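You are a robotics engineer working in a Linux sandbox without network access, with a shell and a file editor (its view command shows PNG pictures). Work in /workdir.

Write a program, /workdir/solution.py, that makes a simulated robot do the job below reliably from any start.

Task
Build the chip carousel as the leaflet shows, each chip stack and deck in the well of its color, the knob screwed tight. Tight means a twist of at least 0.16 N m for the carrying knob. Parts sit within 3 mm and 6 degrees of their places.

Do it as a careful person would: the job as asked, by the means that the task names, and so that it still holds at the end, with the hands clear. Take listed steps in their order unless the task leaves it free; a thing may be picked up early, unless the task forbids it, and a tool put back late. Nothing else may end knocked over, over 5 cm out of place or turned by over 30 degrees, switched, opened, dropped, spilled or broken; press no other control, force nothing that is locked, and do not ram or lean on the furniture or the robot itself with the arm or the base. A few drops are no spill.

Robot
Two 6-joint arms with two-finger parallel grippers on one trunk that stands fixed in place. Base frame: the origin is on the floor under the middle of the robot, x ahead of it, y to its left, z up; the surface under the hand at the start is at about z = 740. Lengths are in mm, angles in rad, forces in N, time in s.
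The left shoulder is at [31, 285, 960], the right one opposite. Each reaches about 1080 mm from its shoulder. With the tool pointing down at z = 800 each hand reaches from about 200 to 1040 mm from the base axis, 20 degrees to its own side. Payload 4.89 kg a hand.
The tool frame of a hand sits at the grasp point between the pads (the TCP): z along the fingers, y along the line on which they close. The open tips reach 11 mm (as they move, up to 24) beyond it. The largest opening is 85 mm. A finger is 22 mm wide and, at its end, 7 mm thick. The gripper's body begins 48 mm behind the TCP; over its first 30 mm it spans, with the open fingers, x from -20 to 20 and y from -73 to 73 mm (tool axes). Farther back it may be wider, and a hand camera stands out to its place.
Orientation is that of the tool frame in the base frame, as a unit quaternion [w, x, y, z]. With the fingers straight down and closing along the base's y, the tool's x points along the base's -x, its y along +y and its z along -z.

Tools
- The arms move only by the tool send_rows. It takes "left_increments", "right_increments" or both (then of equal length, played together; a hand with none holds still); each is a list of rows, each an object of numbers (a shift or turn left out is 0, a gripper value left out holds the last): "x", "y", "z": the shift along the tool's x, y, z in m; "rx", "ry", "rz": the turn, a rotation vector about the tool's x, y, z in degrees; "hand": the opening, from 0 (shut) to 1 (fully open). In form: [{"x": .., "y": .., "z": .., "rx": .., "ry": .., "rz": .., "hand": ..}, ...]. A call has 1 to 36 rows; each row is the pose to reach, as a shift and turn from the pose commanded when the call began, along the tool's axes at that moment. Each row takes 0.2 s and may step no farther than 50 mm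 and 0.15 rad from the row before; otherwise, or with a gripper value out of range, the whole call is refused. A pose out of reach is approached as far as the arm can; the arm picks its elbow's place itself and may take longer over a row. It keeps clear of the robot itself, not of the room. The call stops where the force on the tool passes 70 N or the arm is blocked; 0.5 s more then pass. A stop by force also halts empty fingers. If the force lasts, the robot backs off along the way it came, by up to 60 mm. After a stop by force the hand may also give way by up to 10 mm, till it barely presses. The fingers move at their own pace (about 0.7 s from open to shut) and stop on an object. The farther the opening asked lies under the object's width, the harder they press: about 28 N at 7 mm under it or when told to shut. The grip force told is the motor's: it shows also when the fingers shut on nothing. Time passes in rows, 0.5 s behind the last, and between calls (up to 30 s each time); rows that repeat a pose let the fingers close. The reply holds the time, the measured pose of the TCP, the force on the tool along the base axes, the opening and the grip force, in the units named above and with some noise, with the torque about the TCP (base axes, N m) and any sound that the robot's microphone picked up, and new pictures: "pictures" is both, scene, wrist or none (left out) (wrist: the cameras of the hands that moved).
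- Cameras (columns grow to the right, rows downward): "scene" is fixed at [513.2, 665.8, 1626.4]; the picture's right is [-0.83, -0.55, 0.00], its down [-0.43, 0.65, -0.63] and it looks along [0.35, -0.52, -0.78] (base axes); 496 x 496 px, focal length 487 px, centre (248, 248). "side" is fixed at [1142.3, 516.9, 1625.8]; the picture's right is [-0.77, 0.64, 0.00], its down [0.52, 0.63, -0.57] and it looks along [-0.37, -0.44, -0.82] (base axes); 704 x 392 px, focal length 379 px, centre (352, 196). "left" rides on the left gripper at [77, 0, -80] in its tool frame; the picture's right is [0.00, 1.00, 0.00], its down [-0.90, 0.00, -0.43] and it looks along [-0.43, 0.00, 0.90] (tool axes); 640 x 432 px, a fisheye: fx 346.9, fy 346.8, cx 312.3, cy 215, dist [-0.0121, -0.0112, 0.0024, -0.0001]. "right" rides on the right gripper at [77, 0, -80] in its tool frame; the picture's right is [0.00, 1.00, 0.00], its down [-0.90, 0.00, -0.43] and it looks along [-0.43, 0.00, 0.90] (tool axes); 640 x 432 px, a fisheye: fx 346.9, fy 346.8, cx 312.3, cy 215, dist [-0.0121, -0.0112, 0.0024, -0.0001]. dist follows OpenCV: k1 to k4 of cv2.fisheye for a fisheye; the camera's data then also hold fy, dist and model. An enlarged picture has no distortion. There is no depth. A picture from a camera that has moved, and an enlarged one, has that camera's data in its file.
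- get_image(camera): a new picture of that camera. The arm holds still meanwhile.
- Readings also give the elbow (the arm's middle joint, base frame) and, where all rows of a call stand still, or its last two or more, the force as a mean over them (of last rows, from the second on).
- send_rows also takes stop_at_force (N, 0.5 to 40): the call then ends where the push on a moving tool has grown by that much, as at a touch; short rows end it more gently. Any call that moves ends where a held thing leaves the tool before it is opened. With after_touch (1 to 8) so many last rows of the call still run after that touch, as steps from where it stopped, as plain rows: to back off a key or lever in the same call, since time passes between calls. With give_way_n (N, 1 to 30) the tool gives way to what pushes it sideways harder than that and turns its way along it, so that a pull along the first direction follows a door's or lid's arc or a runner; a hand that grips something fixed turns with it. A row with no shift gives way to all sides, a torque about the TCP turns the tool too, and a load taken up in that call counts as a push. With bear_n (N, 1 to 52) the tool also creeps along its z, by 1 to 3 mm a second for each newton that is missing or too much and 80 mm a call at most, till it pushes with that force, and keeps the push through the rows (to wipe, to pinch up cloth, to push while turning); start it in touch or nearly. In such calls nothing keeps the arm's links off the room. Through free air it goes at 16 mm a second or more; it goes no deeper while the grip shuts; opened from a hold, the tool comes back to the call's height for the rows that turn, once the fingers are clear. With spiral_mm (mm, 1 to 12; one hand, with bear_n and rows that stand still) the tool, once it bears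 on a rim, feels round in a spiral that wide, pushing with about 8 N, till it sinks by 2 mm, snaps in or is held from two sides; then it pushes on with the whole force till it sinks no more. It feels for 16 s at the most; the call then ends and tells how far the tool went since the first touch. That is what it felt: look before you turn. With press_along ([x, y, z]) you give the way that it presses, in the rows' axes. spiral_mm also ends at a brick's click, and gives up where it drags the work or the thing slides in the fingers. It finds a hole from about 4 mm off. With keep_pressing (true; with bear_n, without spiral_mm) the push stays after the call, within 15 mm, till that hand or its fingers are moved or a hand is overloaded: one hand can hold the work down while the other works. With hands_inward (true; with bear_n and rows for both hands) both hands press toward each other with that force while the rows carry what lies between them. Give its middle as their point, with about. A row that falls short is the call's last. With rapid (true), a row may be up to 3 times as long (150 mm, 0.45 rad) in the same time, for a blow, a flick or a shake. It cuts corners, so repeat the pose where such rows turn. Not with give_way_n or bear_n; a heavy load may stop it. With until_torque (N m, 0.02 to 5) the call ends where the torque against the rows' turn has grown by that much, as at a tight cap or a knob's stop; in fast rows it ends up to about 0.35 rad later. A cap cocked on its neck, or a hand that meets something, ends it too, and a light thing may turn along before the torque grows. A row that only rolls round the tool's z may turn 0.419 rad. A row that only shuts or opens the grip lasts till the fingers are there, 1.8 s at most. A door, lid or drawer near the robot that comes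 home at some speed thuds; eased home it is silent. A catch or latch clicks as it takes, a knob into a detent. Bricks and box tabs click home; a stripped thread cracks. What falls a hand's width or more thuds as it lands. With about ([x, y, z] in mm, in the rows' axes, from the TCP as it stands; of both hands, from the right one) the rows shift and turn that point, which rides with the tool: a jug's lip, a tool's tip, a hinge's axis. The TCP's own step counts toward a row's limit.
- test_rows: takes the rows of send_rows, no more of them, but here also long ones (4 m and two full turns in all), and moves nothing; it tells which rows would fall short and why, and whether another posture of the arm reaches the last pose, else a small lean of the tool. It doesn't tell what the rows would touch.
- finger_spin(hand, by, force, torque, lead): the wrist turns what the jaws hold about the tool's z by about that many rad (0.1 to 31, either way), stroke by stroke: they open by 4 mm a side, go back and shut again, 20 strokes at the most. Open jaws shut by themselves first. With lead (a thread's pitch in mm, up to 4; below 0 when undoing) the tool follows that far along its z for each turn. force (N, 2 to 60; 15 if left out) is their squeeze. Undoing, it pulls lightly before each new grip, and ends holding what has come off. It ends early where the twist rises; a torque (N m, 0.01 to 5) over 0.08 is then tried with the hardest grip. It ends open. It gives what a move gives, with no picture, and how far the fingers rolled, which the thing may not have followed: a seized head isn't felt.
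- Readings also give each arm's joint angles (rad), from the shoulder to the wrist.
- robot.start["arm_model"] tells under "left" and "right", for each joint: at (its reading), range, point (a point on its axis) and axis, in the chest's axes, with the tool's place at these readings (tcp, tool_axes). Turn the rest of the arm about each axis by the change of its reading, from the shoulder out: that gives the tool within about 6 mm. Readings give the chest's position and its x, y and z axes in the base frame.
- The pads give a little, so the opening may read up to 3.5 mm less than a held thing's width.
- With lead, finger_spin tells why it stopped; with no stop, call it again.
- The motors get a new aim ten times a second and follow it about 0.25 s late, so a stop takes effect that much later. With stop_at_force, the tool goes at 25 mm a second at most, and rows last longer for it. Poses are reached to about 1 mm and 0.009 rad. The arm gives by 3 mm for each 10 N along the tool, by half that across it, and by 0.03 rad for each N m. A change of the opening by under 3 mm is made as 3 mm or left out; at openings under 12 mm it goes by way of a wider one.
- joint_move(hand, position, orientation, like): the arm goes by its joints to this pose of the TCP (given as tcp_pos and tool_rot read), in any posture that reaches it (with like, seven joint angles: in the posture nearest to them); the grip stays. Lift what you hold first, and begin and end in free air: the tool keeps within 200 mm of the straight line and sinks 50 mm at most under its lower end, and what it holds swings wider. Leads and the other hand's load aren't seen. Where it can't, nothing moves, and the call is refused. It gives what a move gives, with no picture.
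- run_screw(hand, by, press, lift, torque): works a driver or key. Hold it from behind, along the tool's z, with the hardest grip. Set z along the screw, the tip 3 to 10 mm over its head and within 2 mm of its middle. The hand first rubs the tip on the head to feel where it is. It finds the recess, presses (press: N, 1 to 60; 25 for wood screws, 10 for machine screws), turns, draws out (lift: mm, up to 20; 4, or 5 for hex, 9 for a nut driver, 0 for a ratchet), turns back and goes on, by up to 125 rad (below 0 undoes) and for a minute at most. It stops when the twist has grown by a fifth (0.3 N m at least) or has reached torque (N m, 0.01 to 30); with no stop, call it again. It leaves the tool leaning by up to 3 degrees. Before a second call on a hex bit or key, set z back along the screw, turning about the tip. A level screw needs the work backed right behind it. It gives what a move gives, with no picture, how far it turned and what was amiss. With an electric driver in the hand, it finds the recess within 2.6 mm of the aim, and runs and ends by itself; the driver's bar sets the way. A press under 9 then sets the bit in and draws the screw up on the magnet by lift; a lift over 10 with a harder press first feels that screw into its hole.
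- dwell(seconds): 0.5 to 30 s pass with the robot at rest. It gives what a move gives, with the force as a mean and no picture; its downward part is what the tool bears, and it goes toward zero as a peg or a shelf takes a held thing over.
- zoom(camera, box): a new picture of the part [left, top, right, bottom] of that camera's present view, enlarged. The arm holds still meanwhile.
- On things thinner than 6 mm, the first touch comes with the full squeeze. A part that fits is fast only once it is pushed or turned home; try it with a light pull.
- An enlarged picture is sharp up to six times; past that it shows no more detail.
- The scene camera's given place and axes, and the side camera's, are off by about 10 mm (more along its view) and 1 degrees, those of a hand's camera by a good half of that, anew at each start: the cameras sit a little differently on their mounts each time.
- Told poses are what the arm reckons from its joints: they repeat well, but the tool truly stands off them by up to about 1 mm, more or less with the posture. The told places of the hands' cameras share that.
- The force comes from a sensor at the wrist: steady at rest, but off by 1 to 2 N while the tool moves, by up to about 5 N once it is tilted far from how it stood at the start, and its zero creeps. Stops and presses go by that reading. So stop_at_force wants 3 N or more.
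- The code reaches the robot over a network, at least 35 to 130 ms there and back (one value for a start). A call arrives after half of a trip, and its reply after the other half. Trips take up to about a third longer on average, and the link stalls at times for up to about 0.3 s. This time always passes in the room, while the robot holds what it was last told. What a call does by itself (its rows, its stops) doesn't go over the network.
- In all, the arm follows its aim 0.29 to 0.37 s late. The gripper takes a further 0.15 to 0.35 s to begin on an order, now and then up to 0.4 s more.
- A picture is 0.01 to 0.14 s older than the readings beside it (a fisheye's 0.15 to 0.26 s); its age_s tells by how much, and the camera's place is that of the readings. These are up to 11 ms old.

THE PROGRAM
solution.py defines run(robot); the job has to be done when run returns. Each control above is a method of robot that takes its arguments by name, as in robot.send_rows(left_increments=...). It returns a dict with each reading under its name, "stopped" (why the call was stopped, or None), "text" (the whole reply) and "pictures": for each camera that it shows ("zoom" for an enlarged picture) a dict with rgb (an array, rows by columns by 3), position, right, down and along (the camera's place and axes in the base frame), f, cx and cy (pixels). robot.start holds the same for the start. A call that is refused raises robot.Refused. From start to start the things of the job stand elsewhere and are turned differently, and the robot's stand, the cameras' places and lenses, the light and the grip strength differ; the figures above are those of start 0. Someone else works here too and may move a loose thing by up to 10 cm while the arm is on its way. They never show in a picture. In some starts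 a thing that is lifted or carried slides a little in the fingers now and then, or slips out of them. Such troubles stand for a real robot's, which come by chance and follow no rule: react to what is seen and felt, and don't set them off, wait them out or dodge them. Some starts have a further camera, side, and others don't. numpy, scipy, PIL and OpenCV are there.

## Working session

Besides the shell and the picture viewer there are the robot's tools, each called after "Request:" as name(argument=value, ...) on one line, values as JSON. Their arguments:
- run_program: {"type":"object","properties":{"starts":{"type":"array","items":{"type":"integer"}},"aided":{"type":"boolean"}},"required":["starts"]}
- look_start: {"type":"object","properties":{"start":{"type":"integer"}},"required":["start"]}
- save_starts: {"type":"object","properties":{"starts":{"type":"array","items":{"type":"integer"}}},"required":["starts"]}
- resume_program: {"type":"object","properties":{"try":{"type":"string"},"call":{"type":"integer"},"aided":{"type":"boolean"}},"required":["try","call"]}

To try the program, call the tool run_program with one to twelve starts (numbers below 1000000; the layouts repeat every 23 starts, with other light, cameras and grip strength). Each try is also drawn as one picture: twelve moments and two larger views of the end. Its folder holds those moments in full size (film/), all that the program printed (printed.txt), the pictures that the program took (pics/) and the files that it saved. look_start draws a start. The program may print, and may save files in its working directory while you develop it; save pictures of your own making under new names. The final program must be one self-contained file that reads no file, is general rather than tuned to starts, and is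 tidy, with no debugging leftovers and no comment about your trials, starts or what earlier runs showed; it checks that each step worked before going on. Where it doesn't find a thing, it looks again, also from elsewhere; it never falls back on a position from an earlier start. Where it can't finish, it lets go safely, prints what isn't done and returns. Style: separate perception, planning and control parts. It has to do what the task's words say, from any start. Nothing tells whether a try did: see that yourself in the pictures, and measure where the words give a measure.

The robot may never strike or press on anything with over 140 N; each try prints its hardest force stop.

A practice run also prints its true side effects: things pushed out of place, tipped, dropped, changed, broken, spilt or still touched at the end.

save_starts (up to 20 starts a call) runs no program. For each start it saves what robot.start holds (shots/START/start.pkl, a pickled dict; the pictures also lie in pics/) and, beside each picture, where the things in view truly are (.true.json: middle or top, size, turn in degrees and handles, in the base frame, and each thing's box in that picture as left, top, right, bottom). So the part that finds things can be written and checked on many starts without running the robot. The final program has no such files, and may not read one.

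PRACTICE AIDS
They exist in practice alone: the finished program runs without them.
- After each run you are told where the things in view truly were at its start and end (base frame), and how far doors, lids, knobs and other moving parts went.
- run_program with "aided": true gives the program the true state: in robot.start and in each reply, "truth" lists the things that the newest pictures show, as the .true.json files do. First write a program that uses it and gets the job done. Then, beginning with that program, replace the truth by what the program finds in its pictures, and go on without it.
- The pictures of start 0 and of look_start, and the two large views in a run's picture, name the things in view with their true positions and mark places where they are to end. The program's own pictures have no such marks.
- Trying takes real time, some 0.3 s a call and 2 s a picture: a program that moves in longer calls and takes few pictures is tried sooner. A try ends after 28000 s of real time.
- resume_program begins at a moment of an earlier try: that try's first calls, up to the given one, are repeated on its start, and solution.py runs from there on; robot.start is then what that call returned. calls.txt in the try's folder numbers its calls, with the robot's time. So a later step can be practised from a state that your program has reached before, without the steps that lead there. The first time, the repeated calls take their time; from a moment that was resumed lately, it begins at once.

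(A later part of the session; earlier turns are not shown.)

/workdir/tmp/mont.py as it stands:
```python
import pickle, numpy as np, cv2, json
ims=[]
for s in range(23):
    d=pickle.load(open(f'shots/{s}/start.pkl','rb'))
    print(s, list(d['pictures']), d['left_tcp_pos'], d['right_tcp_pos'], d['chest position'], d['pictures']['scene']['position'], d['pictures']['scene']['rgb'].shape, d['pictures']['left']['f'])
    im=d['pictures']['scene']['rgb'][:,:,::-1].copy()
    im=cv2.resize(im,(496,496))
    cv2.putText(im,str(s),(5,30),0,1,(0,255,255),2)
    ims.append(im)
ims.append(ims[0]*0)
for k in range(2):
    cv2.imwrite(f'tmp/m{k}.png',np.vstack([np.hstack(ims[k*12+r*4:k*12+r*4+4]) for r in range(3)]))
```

View /workdir/tmp/a.png

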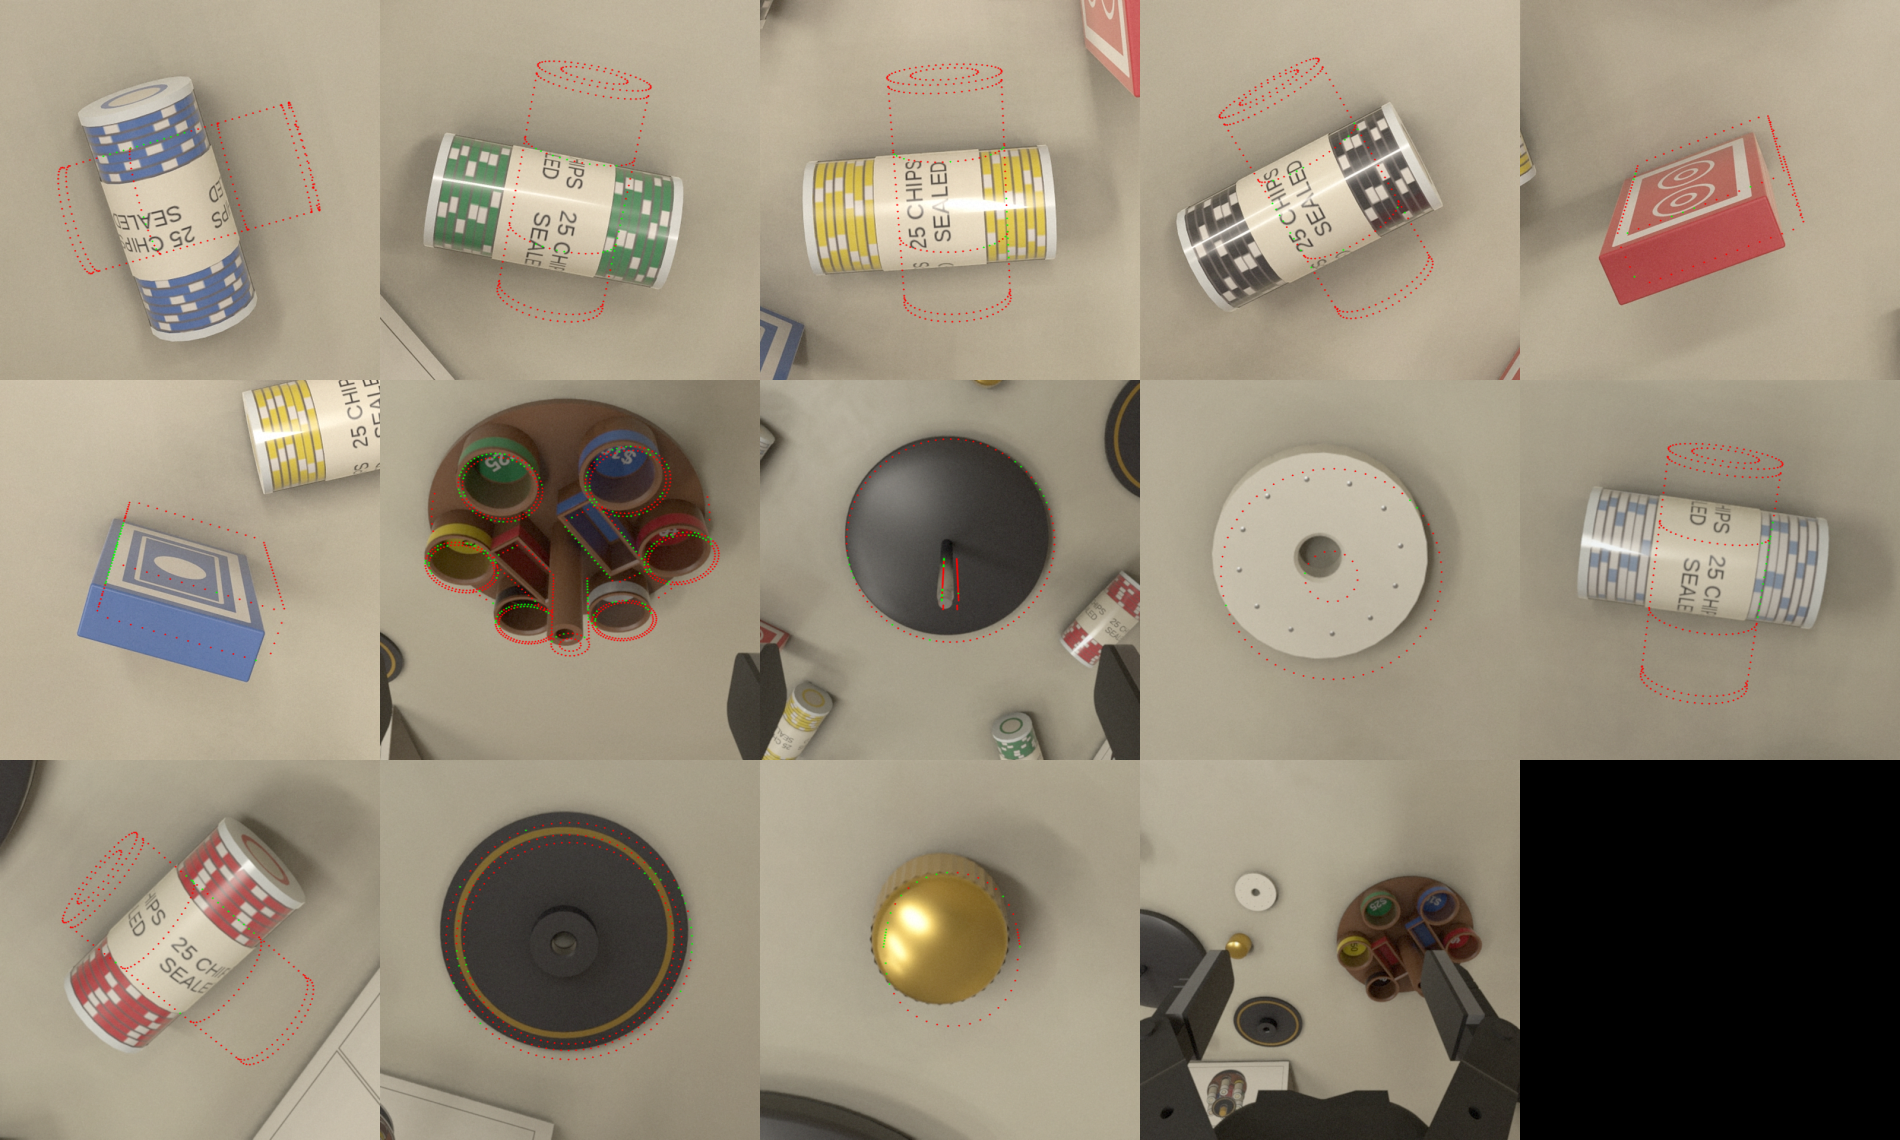

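```bash
cd /workdir && ls -la . src dev runs && cat src/a_geometry.py src/b_shapes.py
```

```text
.:
total 56
drwxr-xr-x  9 agent agent  4096 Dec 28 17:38 .
drwxr-xr-x 22 root  root   4096 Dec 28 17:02 ..
drwxr-xr-x  2 agent agent  4096 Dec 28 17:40 dev
drwxr-xr-x  2 agent agent  4096 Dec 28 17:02 pics
drwxr-xr-x 18 agent agent  4096 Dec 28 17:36 runs
drwxr-xr-x 25 agent agent  4096 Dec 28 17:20 shots
-rw-r--r--  1 agent agent 13234 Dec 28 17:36 solution.py
drwxr-xr-x  2 agent agent  4096 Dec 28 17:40 src
drwxr-xr-x  3 agent agent  4096 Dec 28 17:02 start0
drwxr-xr-x  2 agent agent  4096 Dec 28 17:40 tmp

dev:
total 36
drwxr-xr-x 2 agent agent 4096 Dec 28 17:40 .
drwxr-xr-x 9 agent agent 4096 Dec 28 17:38 ..
-rw-r--r-- 1 agent agent 3109 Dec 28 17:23 base.py
-rw-r--r-- 1 agent agent 4183 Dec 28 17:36 collect.py
-rw-r--r-- 1 agent agent 1883 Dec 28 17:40 data.py
-rw-r--r-- 1 agent agent 4259 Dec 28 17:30 meas.py
-rw-r--r-- 1 agent agent  692 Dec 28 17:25 mont.py

runs:
total 72
drwxr-xr-x 18 agent agent 4096 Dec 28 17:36 .
drwxr-xr-x  9 agent agent 4096 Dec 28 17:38 ..
drwxr-xr-x  4 agent agent 4096 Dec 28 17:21 003_start0
drwxr-xr-x  4 agent agent 4096 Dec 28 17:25 004_start0
drwxr-xr-x  4 agent agent 4096 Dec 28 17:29 005_start0
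drwxr-xr-x  4 agent agent 4096 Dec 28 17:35 006_start23
drwxr-xr-x  4 agent agent 4096 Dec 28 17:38 007_start24
drwxr-xr-x  4 agent agent 4096 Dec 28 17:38 007_start25
drwxr-xr-x  4 agent agent 4096 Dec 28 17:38 007_start26
drwxr-xr-x  4 agent agent 4096 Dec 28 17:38 007_start27
drwxr-xr-x  4 agent agent 4096 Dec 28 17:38 007_start28
drwxr-xr-x  4 agent agent 4096 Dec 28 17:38 007_start29
drwxr-xr-x  4 agent agent 4096 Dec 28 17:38 007_start30
drwxr-xr-x  4 agent agent 4096 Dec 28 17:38 007_start31
drwxr-xr-x  4 agent agent 4096 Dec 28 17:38 007_start32
drwxr-xr-x  4 agent agent 4096 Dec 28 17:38 007_start38
drwxr-xr-x  4 agent agent 4096 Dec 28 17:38 007_start40
drwxr-xr-x  4 agent agent 4096 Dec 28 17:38 007_start41

src:
total 40
drwxr-xr-x 2 agent agent  4096 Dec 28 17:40 .
drwxr-xr-x 9 agent agent  4096 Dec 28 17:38 ..
-rw-r--r-- 1 agent agent  5289 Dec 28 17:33 a_geometry.py
-rw-r--r-- 1 agent agent  6329 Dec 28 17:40 b_shapes.py
-rw-r--r-- 1 agent agent 10368 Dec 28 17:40 c1_fit.py
-rw-r--r-- 1 agent agent  3762 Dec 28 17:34 d1_kinematics.py
"""Build the chip carousel: ball race, drum, decks, chip stacks, cover and knob, in the leaflet's order.

The file has six parts: geometry, the parts' shapes, perception, planning, control and the job.
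Lengths are in mm, angles in rad, forces in N; a pose is a 4 x 4 matrix in the base frame.
"""
import itertools
import math

import cv2
import numpy as np
from scipy.spatial.transform import Rotation

# ======================================================================================================
# Geometry
# ======================================================================================================

TABLE_Z = 740.0
UP = np.array([0.0, 0.0, 1.0])
TOOL_DOWN = np.diag([-1.0, 1.0, -1.0])


def turn(vector):
    """The rotation matrix of a rotation vector (or of an array of them)."""
    return Rotation.from_rotvec(vector).as_matrix()


def turn_vector(matrix):
    return Rotation.from_matrix(matrix).as_rotvec()


def yawed(angle):
    return turn(np.multiply.outer(angle, UP))


def pose(rotation=np.eye(3), place=(0.0, 0.0, 0.0)):
    rotation, place = np.asarray(rotation, float), np.asarray(place, float)
    result = np.zeros(np.broadcast_shapes(rotation.shape[:-2], place.shape[:-1]) + (4, 4))
    result[..., :3, :3], result[..., :3, 3], result[..., 3, 3] = rotation, place, 1.0
    return result


def inverse(frame):
    return np.linalg.inv(frame)


def shifted(frame, shift):
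    """The pose moved along the base axes."""
    return pose(frame[..., :3, :3], frame[..., :3, 3] + shift)


def carry(frame, points):
    """Points given in a frame (or in each of many frames), in the frame's parent."""
    return np.asarray(points, float) @ np.swapaxes(frame[..., :3, :3], -1, -2) + frame[..., None, :3, 3]


def unit(vector):
    return vector / (np.linalg.norm(vector, axis=-1, keepdims=True) + 1e-12)


def dot(a, b):
    return np.sum(a * b, axis=-1)


def aligned(a, b):
    """The least rotation that takes direction a to direction b."""
    axis = np.cross(a, b)
    return turn(unit(axis) * math.atan2(np.linalg.norm(axis), np.dot(a, b)))


def gap_between(a, b):
    """Distance and angle between two poses."""
    return np.linalg.norm(a[:3, 3] - b[:3, 3]), np.linalg.norm(turn_vector(a[:3, :3].T @ b[:3, :3]))


def ring(count, start=0.0):
    """Unit vectors evenly spread round the z axis."""
    angle = start + np.arange(count) * 2 * np.pi / count
    return np.stack([np.cos(angle), np.sin(angle), np.zeros(count)], axis=-1)


def grid(*axes):
    return np.stack(np.meshgrid(*axes, indexing="ij"), axis=-1).reshape(-1, len(axes))


class Solid:
    """A box, or a cylinder along its own z, given by its middle's pose and its half sizes."""

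    def __init__(self, frame, half, is_round):
        self.frame, self.half, self.is_round = frame, np.asarray(half, float), is_round

    def moved(self, frame):
        return Solid(frame @ self.frame, self.half, self.is_round)

    def local(self, points):
        return (points - self.frame[:3, 3]) @ self.frame[:3, :3]

    def distance(self, points):
        """Signed distance from the surface."""
        p = np.abs(self.local(points))
        if self.is_round:
            excess = [np.hypot(p[..., 0], p[..., 1]) - self.half[0], p[..., 2] - self.half[2]]
        else:
            excess = [p[..., i] - self.half[i] for i in range(3)]
        outside = np.sqrt(sum(np.maximum(e, 0) ** 2 for e in excess))
        return outside + np.minimum(np.maximum.reduce(excess), 0)

    def hides(self, eye, points, grown=0.0):
        """Whether the solid, grown by a margin, cuts the lines from the eye to the points."""
        start, half = self.local(eye), self.half + grown
        way = self.local(points) - start + 1e-9
        near, far = np.zeros(way.shape[:-1]), np.ones(way.shape[:-1])
        for i in [2] if self.is_round else range(3):
            a, b = (-half[i] - start[i]) / way[..., i], (half[i] - start[i]) / way[..., i]
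            near, far = np.maximum(near, np.minimum(a, b)), np.minimum(far, np.maximum(a, b))
        if self.is_round:
            square, middle = dot(way[..., :2], way[..., :2]), -way[..., :2] @ start[:2]
            root = np.sqrt(np.maximum(middle ** 2 - square * (start[:2] @ start[:2] - half[0] ** 2), 0))
            near, far = np.maximum(near, (middle - root) / square), np.minimum(far, (middle + root) / square)
        return near < far

    def skin(self, spacing):
        """Points on the surface."""
        x, y, z = (np.linspace(-h, h, 2 + int(2 * h / spacing)) for h in self.half)
        if self.is_round:
            rim = ring(max(8, int(2 * np.pi * self.half[0] / spacing))) * self.half[0]
            disc = grid(x, y, z[[0, -1]])
            points = np.vstack([rim + h * UP for h in z] + [disc[np.hypot(disc[:, 0], disc[:, 1]) < self.half[0]]])
        else:
            points = grid(x, y, z)
            points = points[(np.abs(points) > self.half - 1e-6).any(axis=1)]
        return carry(self.frame, points)


def cylinder(radius, low, high, at=(0.0, 0.0)):
    return Solid(pose(place=[at[0], at[1], (low + high) / 2]), [radius, radius, (high - low) / 2], True)


def box(low, high):
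    low, high = np.array(low, float), np.array(high, float)
    return Solid(pose(place=(low + high) / 2), np.abs(high - low) / 2, False)


# ======================================================================================================
# Shapes of the parts and of the hand
# ======================================================================================================

LIGHTER, DARKER, ANY = np.full(3, 3 ** -0.5), np.full(3, -3 ** -0.5), np.zeros(3)
WARMER = np.array([0.8, 0.3, -0.52])


class Edges:
    """Points on a shape's edges: each with the edge's direction, the way across it, and how the colour
    before the edge differs from that behind it. With a wall normal, it counts only where that wall faces
    the camera."""

    def __init__(self, points, along, across, contrast=ANY, wall=ANY):
        self.table = np.stack(np.broadcast_arrays(points, along, across, contrast, wall), axis=1).astype(float)


def circle(radius, z, contrast=ANY, at=(0.0, 0.0), facing=0.0, across=None):
    out = ring(int(np.clip(radius * 2.5, 16, 90)), 0.1)
    return Edges(out * radius + [at[0], at[1], z], np.cross(UP, out), out if across is None else across, contrast,
                 out * facing)


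def line(a, b, across, contrast=ANY, spacing=4.0):
    a, b = np.array(a, float), np.array(b, float)
    count = max(3, int(np.linalg.norm(b - a) / spacing))
    return Edges(a + np.outer((np.arange(count) + 1) / (count + 1), b - a), unit(b - a), across, contrast)


def rectangle(half_x, half_y, z, contrast=ANY, at=(0.0, 0.0)):
    corners = [np.array([at[0] + sx * half_x, at[1] + sy * half_y, z]) for sx, sy in ((1, 1), (-1, 1), (-1, -1), (1, -1))]
    return [line(a, b, np.cross(unit(b - a), UP), contrast) for a, b in zip(corners, corners[1:] + corners[:1])]


class Shape:
    """A kind of part: solids for contact and hiding, edges and barrels (radius, low, high, contrast) to fit."""

    def __init__(self, solids, edges, barrels=(), is_round=True):
        self.solids, self.barrels, self.is_round = solids, barrels, is_round
        self.edges = np.vstack([e.table for e in edges])
        self.skin = np.vstack([s.skin(9.0) for s in solids])
        self.middle = (self.skin.min(axis=0) + self.skin.max(axis=0)) / 2
        self.radius = np.linalg.norm(self.skin - self.middle, axis=1).max()

    def edges_seen_from(self, eye):
        """The table of edge points that the shape itself doesn't hide from an eye given in its frame."""
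        tables = [self.edges[dot(self.edges[:, 4], eye - self.edges[:, 0]) >= 0]]
        for radius, low, high, contrast in self.barrels:
            away = math.hypot(eye[0], eye[1])
            for sign in (-1, 1) if away > 1.5 * radius else ():
                out = yawed(math.atan2(eye[1], eye[0]) + sign * math.acos(radius / away))[:, 0]
                tables.append(line(out * radius + low * UP, out * radius + high * UP, out, contrast, 2.5).table)
        table = np.vstack(tables)
        for solid in self.solids:
            table = table[~solid.hides(eye, table[:, 0] + 1.5 * unit(eye - table[:, 0]), -0.7)]
        return table


SPINDLE_TOP, FOOT_TOP, RACE_HEIGHT, TUBE_TOP, COVER_HEIGHT = 156.0, 18.0, 10.0, 100.0, 16.0
WELL_RIM, WELL_FLOOR = 34.0, 6.0
WELLS = dict(zip(("white", "red", "blue", "green", "yellow", "black"), ring(6)[:, :2] * 73.9))
SLOTS = {"blue": np.array([0.0, 29.0]), "red": np.array([0.0, -29.0])}
STACK_HALF = np.array([19.5, 19.5, 41.5])
DECK_HALF = np.array([29.5, 9.5, 45.5])

FOOT = Shape([cylinder(90, 0, 11), cylinder(55, 0, FOOT_TOP - 1), cylinder(5, 0, 144), cylinder(4, 0, SPINDLE_TOP)],
             [circle(89.4, 11, DARKER, facing=-1), circle(89.8, 0, DARKER, facing=1)],
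             [(5, 45, 142, ANY), (4, 145, 155, ANY)])
RACE = Shape([cylinder(27, 0, RACE_HEIGHT)],
             [circle(27, RACE_HEIGHT, LIGHTER), circle(6.5, RACE_HEIGHT, DARKER, facing=1),
              circle(6.5, RACE_HEIGHT, DARKER, facing=-1)])
DRUM = Shape([cylinder(97, 0, WELL_FLOOR), cylinder(11, 0, TUBE_TOP)]
             + [cylinder(24.5, 0, WELL_RIM, at) for at in WELLS.values()]
             + [box([-33.4, y - 13.5, 0], [33.4, y + 13.5, WELL_RIM]) for _, y in SLOTS.values()],
             [circle(97, WELL_FLOOR, DARKER, facing=-1), circle(11.1, TUBE_TOP), circle(6.2, TUBE_TOP, DARKER)]
             + [circle(24.45, WELL_RIM, ANY, at) for at in WELLS.values()]
             + [circle(22, WELL_RIM, DARKER, at) for at in WELLS.values()]
             + [edge for at in SLOTS.values() for edge in rectangle(33.4, 13.5, WELL_RIM, LIGHTER, at)],
             [(11, 45, 98, ANY)], is_round=False)
DECK = Shape([box(-DECK_HALF, DECK_HALF)],
             rectangle(29.4, 9.4, 45.4) + rectangle(29.4, 9.4, -45.4)
             + [line([x, y, -45.5], [x, y, 45.5], [x, y, 0]) for x, y in grid([-29.4, 29.4], [-9.4, 9.4])],
             is_round=False)
STACK = Shape([cylinder(19.5, -41.5, 41.5)],
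              [circle(19.5, s * 41.5) for s in (-1, 1)]
              + [circle(19.4, s * 38.7, DARKER, facing=1, across=s * UP) for s in (-1, 1)]
              + [circle(19.4, s * 15.8, LIGHTER, facing=1, across=s * UP) for s in (-1, 1)]
              + [circle(11.5, s * 41.6) for s in (-1, 1)],
              [(19.3, -41, 41, ANY)])
COVER = Shape([cylinder(58, 0, 4), cylinder(16, 0, COVER_HEIGHT)],
              [circle(58, 4, DARKER, facing=-1), circle(58, 0, DARKER, facing=1),
               circle(53.1, 4, WARMER), circle(49.6, 4, -WARMER)])
KNOB = Shape([cylinder(16, 0, 21), cylinder(12, 0, 26)],
             [circle(15, 22.5, facing=-1), circle(15.8, 0, facing=1)], [(15.9, 1, 20, ANY)])

CAMERA_MOUNT = pose(turn([0, -math.radians(25.5), 0]) @ yawed(np.pi / 2), [77.0, 0.0, -80.0])
FULL_OPENING = 85.0


def tip_reach(opening):
    """How far the finger tips reach beyond the TCP; they swing forward as they shut."""
    return math.sqrt(57.15 ** 2 - (opening / 2 - 5.2) ** 2) - 32.5


def finger_solids(opening):
    """The fingers with their links and the palm, in the tool frame."""
    tip, face = tip_reach(opening), opening / 2
    solids = [box([-20, -45, -100], [20, 45, -47])]
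    for s in (-1, 1):
        solids += [box([-11, s * face, tip - 38], [11, s * (face + 7), tip]),
                   box([-9, s * face, tip - 38], [9, s * (face + 13), tip - 6]),
                   box([-15, s * face, tip - 58], [15, s * (face + 32), tip - 37]),
                   box([-18, s * 5, -95], [18, s * (62 + 0.13 * opening), tip - 56])]
    return solids
```

```bash
cd /workdir && cat src/c1_fit.py src/d1_kinematics.py dev/data.py dev/collect.py dev/mont.py
```

```text
# ======================================================================================================
# Perception
# ======================================================================================================

class Mount:
    """Where a hand's camera truly sits in the tool frame."""

    def __init__(self):
        self.frame = CAMERA_MOUNT


class View:
    """A hand camera's picture together with the tool's pose and the fingers' opening at that time."""

    def __init__(self, picture, tcp, opening, mount):
        axes = np.array([picture["right"], picture["down"], picture["along"]]).T
        self.tool = pose(Rotation.from_matrix(axes @ CAMERA_MOUNT[:3, :3].T).as_matrix(), tcp)
        self.mount, self.opening, self.rgb = mount, opening, picture["rgb"]
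        self.focus = np.array([picture["f"], picture.get("fy", picture["f"])])
        self.centre = np.array([picture["cx"], picture["cy"]]) - 0.5
        self.bend = picture["dist"] if picture.get("model") == "fisheye" else None
        self.size = np.array(self.rgb.shape[1::-1])
        self.tone = cv2.GaussianBlur(np.sqrt(self.rgb.astype(np.float32)), (0, 0), 0.9)
        self.fingers = [solid.moved(self.tool) for solid in finger_solids(opening)]

    @property
    def camera(self):
        return self.tool @ self.mount.frame

    @property
    def eye(self):
        return self.camera[:3, 3]

    def pixels_of(self, local):
        """Pixels of points given in the camera's frame."""
        if self.bend is None:
            scale = 1 / np.maximum(local[..., 2], 1e-3)
        else:
            off = np.hypot(local[..., 0], local[..., 1]) + 1e-9
            angle = np.arctan2(off, local[..., 2])
            scale = angle * np.polyval([*self.bend[::-1], 1.0], angle ** 2) / off
        return self.centre + self.focus * local[..., :2] * scale[..., None]

    def project(self, points):
        camera = self.camera
        return self.pixels_of((points - camera[:3, 3]) @ camera[:3, :3])

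    def shows(self, points, blockers=(), border=3.0):
        """Whether the points lie in the picture with neither the fingers nor the blockers in the way."""
        pixels, eye = self.project(points), self.eye
        seen = ((pixels > border) & (pixels < self.size - 1 - border)).all(axis=-1)
        near = points + 2.0 * unit(eye - points)
        for solid in [*self.fingers, *blockers]:
            seen &= ~solid.hides(eye, near, 0.7)
        return seen


def sample(image, pixels):
    """The image's values at the pixels, interpolated."""
    flat = pixels.reshape(-1, 2).astype(np.float32)
    padded = np.resize(flat, (len(flat) // 512 + 1, 512, 2))
    values = cv2.remap(image, padded, None, cv2.INTER_LINEAR, borderMode=cv2.BORDER_REPLICATE)
    return values.reshape(-1, *image.shape[2:])[:len(flat)].reshape(pixels.shape[:-1] + image.shape[2:])


def nudge(change):
    """The pose change of a shift and a rotation vector (or of many)."""
    return pose(turn(change[..., 3:]), change[..., :3])


class EdgeScan:
    """Brightness and colour steps in one view, along short lines across the edges of a posed shape."""

    STEP = 0.5

    def __init__(self, view, shape, frame, reach, blockers=(), past_fingers=False):
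        table = shape.edges_seen_from(carry(inverse(frame), [view.eye])[0])
        if not past_fingers:
            table = table[view.shows(carry(frame, table[:, 0]), blockers)]
        self.view, self.points = view, table[:, 0]
        world = carry(frame, self.points)
        self.pixels = view.project(world)
        along, across = (view.project(world + 0.3 * unit(table[:, i]) @ frame[:3, :3].T) - self.pixels for i in (1, 2))
        along = unit(along)
        self.normal = along[:, ::-1] * [-1, 1]
        self.normal *= np.where(dot(self.normal, across) < 0, -1, 1)[:, None]
        self.mm = np.linalg.norm(world - view.eye, axis=1) / view.focus[0]
        if not len(table):
            self.offsets, self.strength, self.peaks = np.zeros(3), np.zeros((0, 3)), np.zeros((0, 3))
            return
        count = int((reach / np.median(self.mm) + 2) / self.STEP)
        offsets = np.arange(-count - 1, count + 2) * self.STEP
        lines = self.pixels[:, None] + offsets[:, None] * self.normal[:, None]
        tone = sum(sample(view.tone, lines + k * along[:, None]) for k in (-2.4, -0.8, 0.8, 2.4)) / 4
        steps, contrast = tone[:, :-2] - tone[:, 2:], table[:, 3]
        self.strength = np.where(contrast.any(axis=1)[:, None], np.maximum(dot(steps, contrast[:, None]), 0),
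                                 np.linalg.norm(steps, axis=-1)).astype(np.float32)
        self.offsets = offsets[1:-1]
        is_peak = self.strength >= cv2.dilate(self.strength, np.ones((1, 5), np.uint8))
        is_peak[:, [0, -1]] = False
        self.peaks = is_peak * self.strength ** 2 / (self.strength ** 2 + 0.25 ** 2)

    def motion(self, frames, mount=None):
        """How far the edges move across themselves, in pixels, if the shape has other poses."""
        camera = self.view.camera if mount is None else self.view.tool @ mount
        return dot(self.view.pixels_of(carry(inverse(camera) @ frames, self.points)) - self.pixels, self.normal)

    def votes(self, motions, blur):
        """For each row of motions, the sum of edge evidence within about blur (mm) of the moved edges."""
        if not len(self.points):
            return np.zeros(len(motions))
        width = blur / np.median(self.mm) / self.STEP + 1
        near = np.zeros_like(self.peaks)
        for k in range(-int(2 * width), int(2 * width) + 1):
            near = np.maximum(near, np.roll(self.peaks, k, axis=1) * math.exp(-0.5 * (k / width) ** 2))
        near -= near.mean(axis=1, keepdims=True)
        index = np.clip(np.rint((motions - self.offsets[0]) / self.STEP), 0, len(self.offsets) - 1).astype(int)
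        return near[np.arange(len(near)), index].sum(axis=-1)

    def match(self, window):
        """Take for each line the clearest step near the expected place: its offset (pixels) and its weight."""
        rows = np.arange(len(self.points))
        nearness = np.exp(-0.5 * (self.offsets * self.mm[:, None] / (window + 0.7 * self.mm[:, None])) ** 2)
        best = np.clip((self.peaks * self.strength ** 0.25 * nearness).argmax(axis=1), 1, len(self.offsets) - 2)
        before, at, after = (self.strength[rows, best + k] for k in (-1, 0, 1))
        self.found = self.offsets[best] + self.STEP * np.clip(0.5 * (before - after) / (before - 2 * at + after - 1e-9), -1, 1)
        self.weight = self.peaks[rows, best]
        return self


class Freedom:
    """How a pose is expected to differ from a guess: spreads of the shift and the turn about given axes."""

    def __init__(self, guess, axes, spread):
        self.guess, self.axes, self.spread = guess, axes, np.asarray(spread, float)

    def frames(self, amounts):
        """The poses that lie so many spreads from the guess."""
        return self.axes @ nudge(amounts * self.spread) @ inverse(self.axes) @ self.guess


def on_table(shape, guess, shift, twist=0.08, height=0.4):
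    """The freedom of a part that rests on a level surface."""
    upright = shape.is_round and abs(guess[2, 2]) > 0.9
    return Freedom(guess, pose(place=carry(guess, [shape.middle])[0]), [shift, shift, height, 0, 0, 0 if upright else twist])


def adjust(scans, freedom, amounts, tolerance, mount=None):
    """Robust least squares of matched edges over a part's pose and, if a freedom is given, a camera's mount."""
    def errors(x):
        mounts = None if mount is None else mount.frames(x[..., 6:])
        return np.concatenate([(s.motion(freedom.frames(x[..., :6]), mounts) - s.found) * s.mm for s in scans], axis=-1)

    trust = np.concatenate([s.weight / (0.1 + 0.3 * s.mm) ** 2 * min(1.0, 40 / max(len(s.mm), 1)) for s in scans])
    probes = np.vstack([np.zeros(len(amounts)), 0.01 * np.eye(len(amounts))])
    for _ in range(4):
        values = errors(amounts + probes)
        slopes = (values[1:] - values[0]) / 0.01
        weighted = slopes * trust / (1 + (values[0] / tolerance) ** 2) ** 2
        amounts = amounts - np.linalg.solve(weighted @ slopes.T + np.eye(len(amounts)), weighted @ values[0] + amounts)
    return amounts


def fit_pose(views, shape, freedom, blockers=(), past_fingers=False):
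    """The pose that lays the shape's edges on those in the views, the share of its edges that is borne out,
    and the number of edge points in sight."""
    amounts, draws = np.zeros(6), np.random.default_rng(0).normal(size=(2500, 6))
    draws[0] = 0
    extent = np.linalg.norm(freedom.spread * [1, 1, 1, shape.radius, shape.radius, shape.radius]) / 1.5

    def scan(reach):
        return [EdgeScan(v, shape, freedom.frames(amounts), reach, blockers, past_fingers) for v in views]

    for scale in [s for s in (1.0, 0.3, 0.1) if s * extent > 0.6]:
        scans, votes = scan(2.5 * scale * extent + 1), 0
        for s in scans:
            slopes = s.motion(freedom.frames(amounts + 0.01 * np.eye(6))) / 0.01
            votes = votes + s.votes(scale * draws @ slopes, 0.15 * scale * extent + 0.1)
        amounts = amounts + scale * draws[np.argmax(votes)]
    for window in (1.2, 0.7, 0.4):
        scans = [s.match(window) for s in scan(2.5 * window)]
        amounts = adjust(scans, freedom, amounts, window)
    frame = freedom.frames(amounts)
    close = np.concatenate([s.weight * (np.abs(s.motion(frame) - s.found) < 0.7 + 0.35 / s.mm) for s in scans])
    return frame, close.sum() / max(len(close), 1), len(close)


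def fit_mount(views, shape, guess, blockers=()):
    """Set the mount of the views' camera from pictures of one part taken from all round; returns the part's pose."""
    mount = views[0].mount
    scans = [EdgeScan(v, shape, fit_pose([v], shape, on_table(shape, guess, 6, height=4), blockers)[0], 2, blockers)
             .match(0.6) for v in views]
    seat = Freedom(CAMERA_MOUNT, CAMERA_MOUNT, [6, 6, 6, 0.012, 0.012, 0.012])
    freedom, amounts = on_table(shape, guess, 10, height=1.0), np.zeros(12)
    for window in (30, 3, 1.0, 0.6, 0.4):
        amounts = adjust(scans, freedom, amounts, window, seat)
        mount.frame = seat.frames(amounts[6:])
        if window < 3:
            scans = [EdgeScan(v, shape, freedom.frames(amounts[:6]), 2, blockers).match(window) for v in views]
    return freedom.frames(amounts[:6])


# ======================================================================================================
# Planning
# ======================================================================================================

class Arm:
    """One arm's kinematics in its elbow-up posture; the link lengths come from the robot's own model."""

    JOINTS = [0, 1, 3, 4, 5, 6]
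    LEAST_BEND = 0.16

    def __init__(self, side, start):
        model = start["arm_model"][side]
        point, axis = np.array(model["point"]), np.array(model["axis"])
        self.side, self.sign = side, -np.sign(axis[0][2])
        self.base = point[0] + start["chest position"]
        across = axis[1]

        def length(a, b):
            return np.linalg.norm((a - b) - across * np.dot(a - b, across))

        self.upper, self.fore = length(point[3], point[1]), length(point[4], point[3])
        self.wrist = abs(np.dot(point[6] - point[5], axis[5]))
        self.offset = abs(np.dot(point[5] - point[0], across))
        self.hand = np.dot(model["tcp"] - point[5], model["tool_axes"][2])
        self.low, self.high = np.array(model["range"])[self.JOINTS].T + [[0.04], [-0.04]]
        self.low[2], self.low[4] = self.LEAST_BEND, 0.35
        self.high[4] = np.pi - 0.35

    def solve(self, tools):
        """Joint angles for tool poses, and whether each pose is within reach and range."""
        x, z = tools[..., :3, 0], tools[..., :3, 2]
        centre = tools[..., :3, 3] - self.hand * z - self.base
        flat = np.maximum(np.hypot(centre[..., 0], centre[..., 1]), self.offset)
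        heading = np.arctan2(centre[..., 1], centre[..., 0]) + self.sign * np.arcsin(self.offset / flat)
        ahead = np.stack([np.cos(heading), np.sin(heading), 0 * heading], axis=-1)
        across = np.cross(UP, ahead)
        link = unit(np.cross(z, across))
        out, up = dot(centre - self.wrist * link, ahead), (centre - self.wrist * link)[..., 2]
        cosine = (out ** 2 + up ** 2 - self.upper ** 2 - self.fore ** 2) / (2 * self.upper * self.fore)
        elbow = np.arccos(np.clip(cosine, -1, 1))
        shoulder = np.arctan2(out, up) - np.arctan2(self.fore * np.sin(elbow), self.upper + self.fore * np.cos(elbow))
        pitch = np.arctan2(-link[..., 2], dot(link, ahead))
        joints = np.stack([-self.sign * heading, shoulder, elbow, shoulder + elbow - pitch,
                           np.pi / 2 + self.sign * np.arcsin(np.clip(dot(z, across), -1, 1)),
                           self.sign * np.arctan2(dot(x, np.cross(z, link)), -dot(x, link))], axis=-1)
        return joints, ((joints >= self.low) & (joints <= self.high)).all(axis=-1)

    def forward(self, joints):
        """Tool poses for joint angles, and points along the arm from the elbow to the wrist's centre."""
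        q = [joints[..., i, None] for i in range(6)]
        ahead = np.concatenate([np.cos(q[0]), -self.sign * np.sin(q[0]), 0 * q[0]], axis=-1)
        across = np.cross(UP, ahead)
        elbow = self.base + self.upper * (np.sin(q[1]) * ahead + np.cos(q[1]) * UP)
        wrist = elbow + self.fore * (np.sin(q[1] + q[2]) * ahead + np.cos(q[1] + q[2]) * UP)
        link = np.cos(q[1] + q[2] - q[3]) * ahead - np.sin(q[1] + q[2] - q[3]) * UP
        knee = wrist - self.sign * self.offset * across
        centre = knee + self.wrist * link
        z = np.sin(q[4]) * np.cross(across, link) - self.sign * np.cos(q[4]) * across
        x = self.sign * np.sin(q[5]) * np.cross(z, link) - np.cos(q[5]) * link
        tools = pose(np.stack([x, np.cross(z, x), z], axis=-1), centre + self.hand * z)
        points = [elbow + (wrist - elbow) * t for t in (0, 0.25, 0.5, 0.75, 1)]
        return tools, np.stack(points + [(wrist + knee) / 2, knee, (knee + centre) / 2, centre], axis=-2)
import pickle,glob,sys,os,time
sys.path.insert(0,'/workdir/dev')
from mont import mont
for f in sorted(glob.glob('/workdir/src/[a-d]*.py')): exec(compile(open(f).read(),f,'exec'))
np.set_printoptions(precision=2,suppress=True,linewidth=200)
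SH={'carousel foot':FOOT,'ball race':RACE,'chip drum':DRUM,'card deck':DECK,'chip stack':STACK,'deck cover':COVER,'carrying knob':KNOB}
def tframe(t):
    c=np.array(t['centre']); a=math.radians(t['yaw'])
    if t['name']=='chip stack':
        if t['tilt']<45: return pose(yawed(a),c)
        return pose(yawed(a)@turn([np.pi/2,0,0]),[*c[:2],759.4]) if 0 else pose(yawed(a+STACKYAW)@turn([0,np.pi/2,0]),[*c[:2],759.4])
    if t['name']=='card deck': return pose(yawed(a),[*c[:2],785.5])
    return pose(yawed(a),[*c[:2],740])
STACKYAW=0
def load(run):
    d=pickle.load(open(run+'/log.pkl','rb')); M={'left':Mount(),'right':Mount()}; V={}
    for l in d['log']:
        if l[1]=='scene': continue
        v=View(l[2],l[3][:3,3],l[4] if l[0].startswith('fing') else 85,M[l[1]]); v.hand=l[1]; v.t=l[4] if len(l)>4 else None; V[l[0]]=v
    return V,M,d['truth']
def blockers(truth,t): return [s.moved(tframe(o)) for o in truth if o['name'] in SH and o['centre']!=t['centre'] for s in SH[o['name']].solids]
def draw(v,items,scale=1,gamma=.7,bl=(),past=False):
    im=cv2.resize((255*(v.rgb[:,:,::-1]/255.)**gamma).astype(np.uint8),None,fx=scale,fy=scale,interpolation=cv2.INTER_CUBIC)
    for sh,fr in items:
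        s=EdgeScan(v,sh,fr,1.5,bl,past).match(.4)
        ok=(np.abs(s.found)<.7+.35/s.mm)&(s.weight>.3)
        for u,o in zip((s.pixels+.5)*scale-.5,ok):
            cv2.circle(im,(int(round(u[0]*16)),int(round(u[1]*16))),14,(0,255,0) if o else (0,0,255),-1,cv2.LINE_AA,4)
    return im
def mdelta(m):
    D=inverse(CAMERA_MOUNT)@m.frame; return np.r_[D[:3,3],turn_vector(D[:3,:3])*1000]
RUNS=sorted(glob.glob('/workdir/runs/007_*'))
import pickle
CAM=pose(np.array([[0,1,0],[-.9028,0,-.43],[-.43,0,.9028]]).T,[77,0,-80])
def down(yaw=0,tilt=0): return yawed(yaw)@turn([0,-tilt,0])@TOOL_DOWN
def look_pose(X,dist,yaw,lean):
    R=down(yaw,lean-math.asin(.43)); C=R@CAM[:3,:3]
    return pose(R,np.array(X)-dist*C[:,2]-R@CAM[:3,3])
def project(p,X):
    Y=(np.asarray(X,float)-p['position'])@np.array([p['right'],p['down'],p['along']]).T
    r=np.hypot(Y[0],Y[1])+1e-9; d=np.arctan2(r,Y[2])/r
    return p['cx']+p['f']*d*Y[0],p['cy']+p['f']*d*Y[1]
def run(robot):
    last=dict(robot.start); arms={h:Arm(h,last) for h in('left','right')}; log=[]; truth={}
    def call(name,**k):
        r=getattr(robot,name)(**k); last.update(r)
        for t in r.get('truth') or []: truth[(t['name'],tuple(t['centre']))]=t
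        return r
    def T(h):
        q=last[h+'_tool_rot']; return pose(Rotation.from_quat([*q[1:],q[0]]).as_matrix(),last[h+'_tcp_pos'])
    def path(h,G):
        a=arms[h]; q0=a.solve(T(h))[0]; q1,ok=a.solve(G)
        if not ok: return None
        for n in range(2,100):
            P=a.forward(q0+(q1-q0)*np.linspace(0,1,n)[:,None])[0]
            g=np.array([gap_between(P[i],P[i+1]) for i in range(n-1)])
            if g[:,0].max()<44 and g[:,1].max()<.135: return list(P[1:])+[G,G]
    def go(h,G):
        P=path(h,G)
        if P is None: print('unreachable',G[:3,3]); return False
        while P:
            D=inverse(T(h))@np.array(P[:36]); P=P[36:]
            r=call('send_rows',**{h+'_increments':[dict(zip(('x','y','z','rx','ry','rz'),map(float,[*d[:3,3]/1000,*np.degrees(turn_vector(d[:3,:3]))]))) for d in D]})
            if r['stopped']: print(r['text'])
        if gap_between(T(h),G)[0]>3: print('short',h,G[:3,3],last['text'])
        return True
    def keep(h,n,p): log.append((n,h,p,T(h) if h!='scene' else None))
    def pic(h,n): p=call('get_image',camera=h)['pictures'][h]; keep(h,n,p); return p
    def zoom(h,n,X,half):
        C=T(h)@CAM; p=dict(position=C[:3,3],right=C[:3,0],down=C[:3,1],along=C[:3,2],f=346.9,cx=312.3,cy=215)
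        u,v=project(p,X); w=half/np.linalg.norm(X-C[:3,3])*347
        keep(h,n,call('zoom',camera=h,box=[int(b) for b in(u-w,v-w,u+w,v+w)])['pictures']['zoom'])
    park={h:pose(down(s*.3),[450,s*500,1080]) for h,s in(('left',1),('right',-1))}
    go('left',park['left'])
    for h,ys in(('right',(-250,0)),('left',(150,450))):
        for i,(x,y,t) in enumerate([(560,ys[0],0),(790,ys[0],.2),(790,ys[1],.2),(560,ys[1],0)]):
            if go(h,pose(down(0,t),[x,y,1070])): pic(h,f'survey{h}{i}')
        th=list(truth.values())
        tg=[t for t in th if t['name']=='chip drum'][0] if h=='left' else min([t for t in th if t['name'] in('chip stack','card deck')],key=lambda t:np.hypot(t['centre'][0]-580,t['centre'][1]+250)); X=np.array([*tg['centre'][:2],780.])
        b=math.atan2(X[1]-arms[h].base[1],X[0]-60)
        for i,(yaw,lean,dist) in enumerate([(-1.3,.55,340),(0,.8,330),(0,.3,330),(1.3,.55,340),(2.5,.45,340),(0.6,.6,400)]):
            if go(h,look_pose(X,dist,b+yaw*(1 if h=='left' else -1),lean)): zoom(h,f'cal{h}{i}',X,115 if h=='left' else 70); log[-1]+=(tg,)
        for i,t in enumerate(th):
            X=np.array(t['centre'])
            if t['name'] in('leaflet','chip drum') or (h=='right')!=(X[1]<0): continue
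            b=math.atan2(X[1]-arms[h].base[1],X[0]-60)
            for lean in(.3,.45,.6,.75,.9):
                G=look_pose(X,330,b+(-.6,0,.6)[i%3],lean)
                if arms[h].solve(G)[1] and G[2,3]>925 and (t['name']!='carousel foot' or G[2,3]>960):
                    go(h,G); zoom(h,f'near{i} {t["name"]}',X,max(t['size'])*.6+15); log[-1]+=(t,); break
        go(h,pose(down(),[520,-330 if h=='right' else 330,1000]))
        for w in(85,30):
            call('send_rows',**{h+'_increments':[dict(hand=w/85)]}); call('dwell',seconds=.5)
            keep(h,f'fing{h}{w}',call('zoom',camera=h,box=[130,70,490,430] if w==85 else [210,200,420,410])['pictures']['zoom']); log[-1]+=(last[h+'_gripper_width'],)
        call('send_rows',**{h+'_increments':[dict(hand=1)]})
        go(h,park[h])
    pic('scene','scene')
    pickle.dump(dict(log=log,truth=list(truth.values())),open('log.pkl','wb'))
import sys,cv2,numpy as np
def mont(files,cols,out='/workdir/tmp/a.png',h=None,gamma=1):
    ims=[cv2.imread(f) if isinstance(f,str) else f for f in files]
    if h: ims=[cv2.resize(i,(round(i.shape[1]*h/i.shape[0]),h),interpolation=cv2.INTER_AREA) for i in ims]
    H=max(i.shape[0] for i in ims); W=max(i.shape[1] for i in ims)
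    rows=-(-len(ims)//cols); M=np.zeros((rows*H,cols*W,3),np.uint8)
    for k,i in enumerate(ims): M[k//cols*H:k//cols*H+i.shape[0],k%cols*W:k%cols*W+i.shape[1]]=i
    if gamma!=1: M=(255*(M/255.)**gamma).astype(np.uint8)
    cv2.imwrite(out,M)
if __name__=='__main__':
    mont(sys.argv[4:],int(sys.argv[1]),h=int(sys.argv[2]) or None,gamma=float(sys.argv[3]))
```

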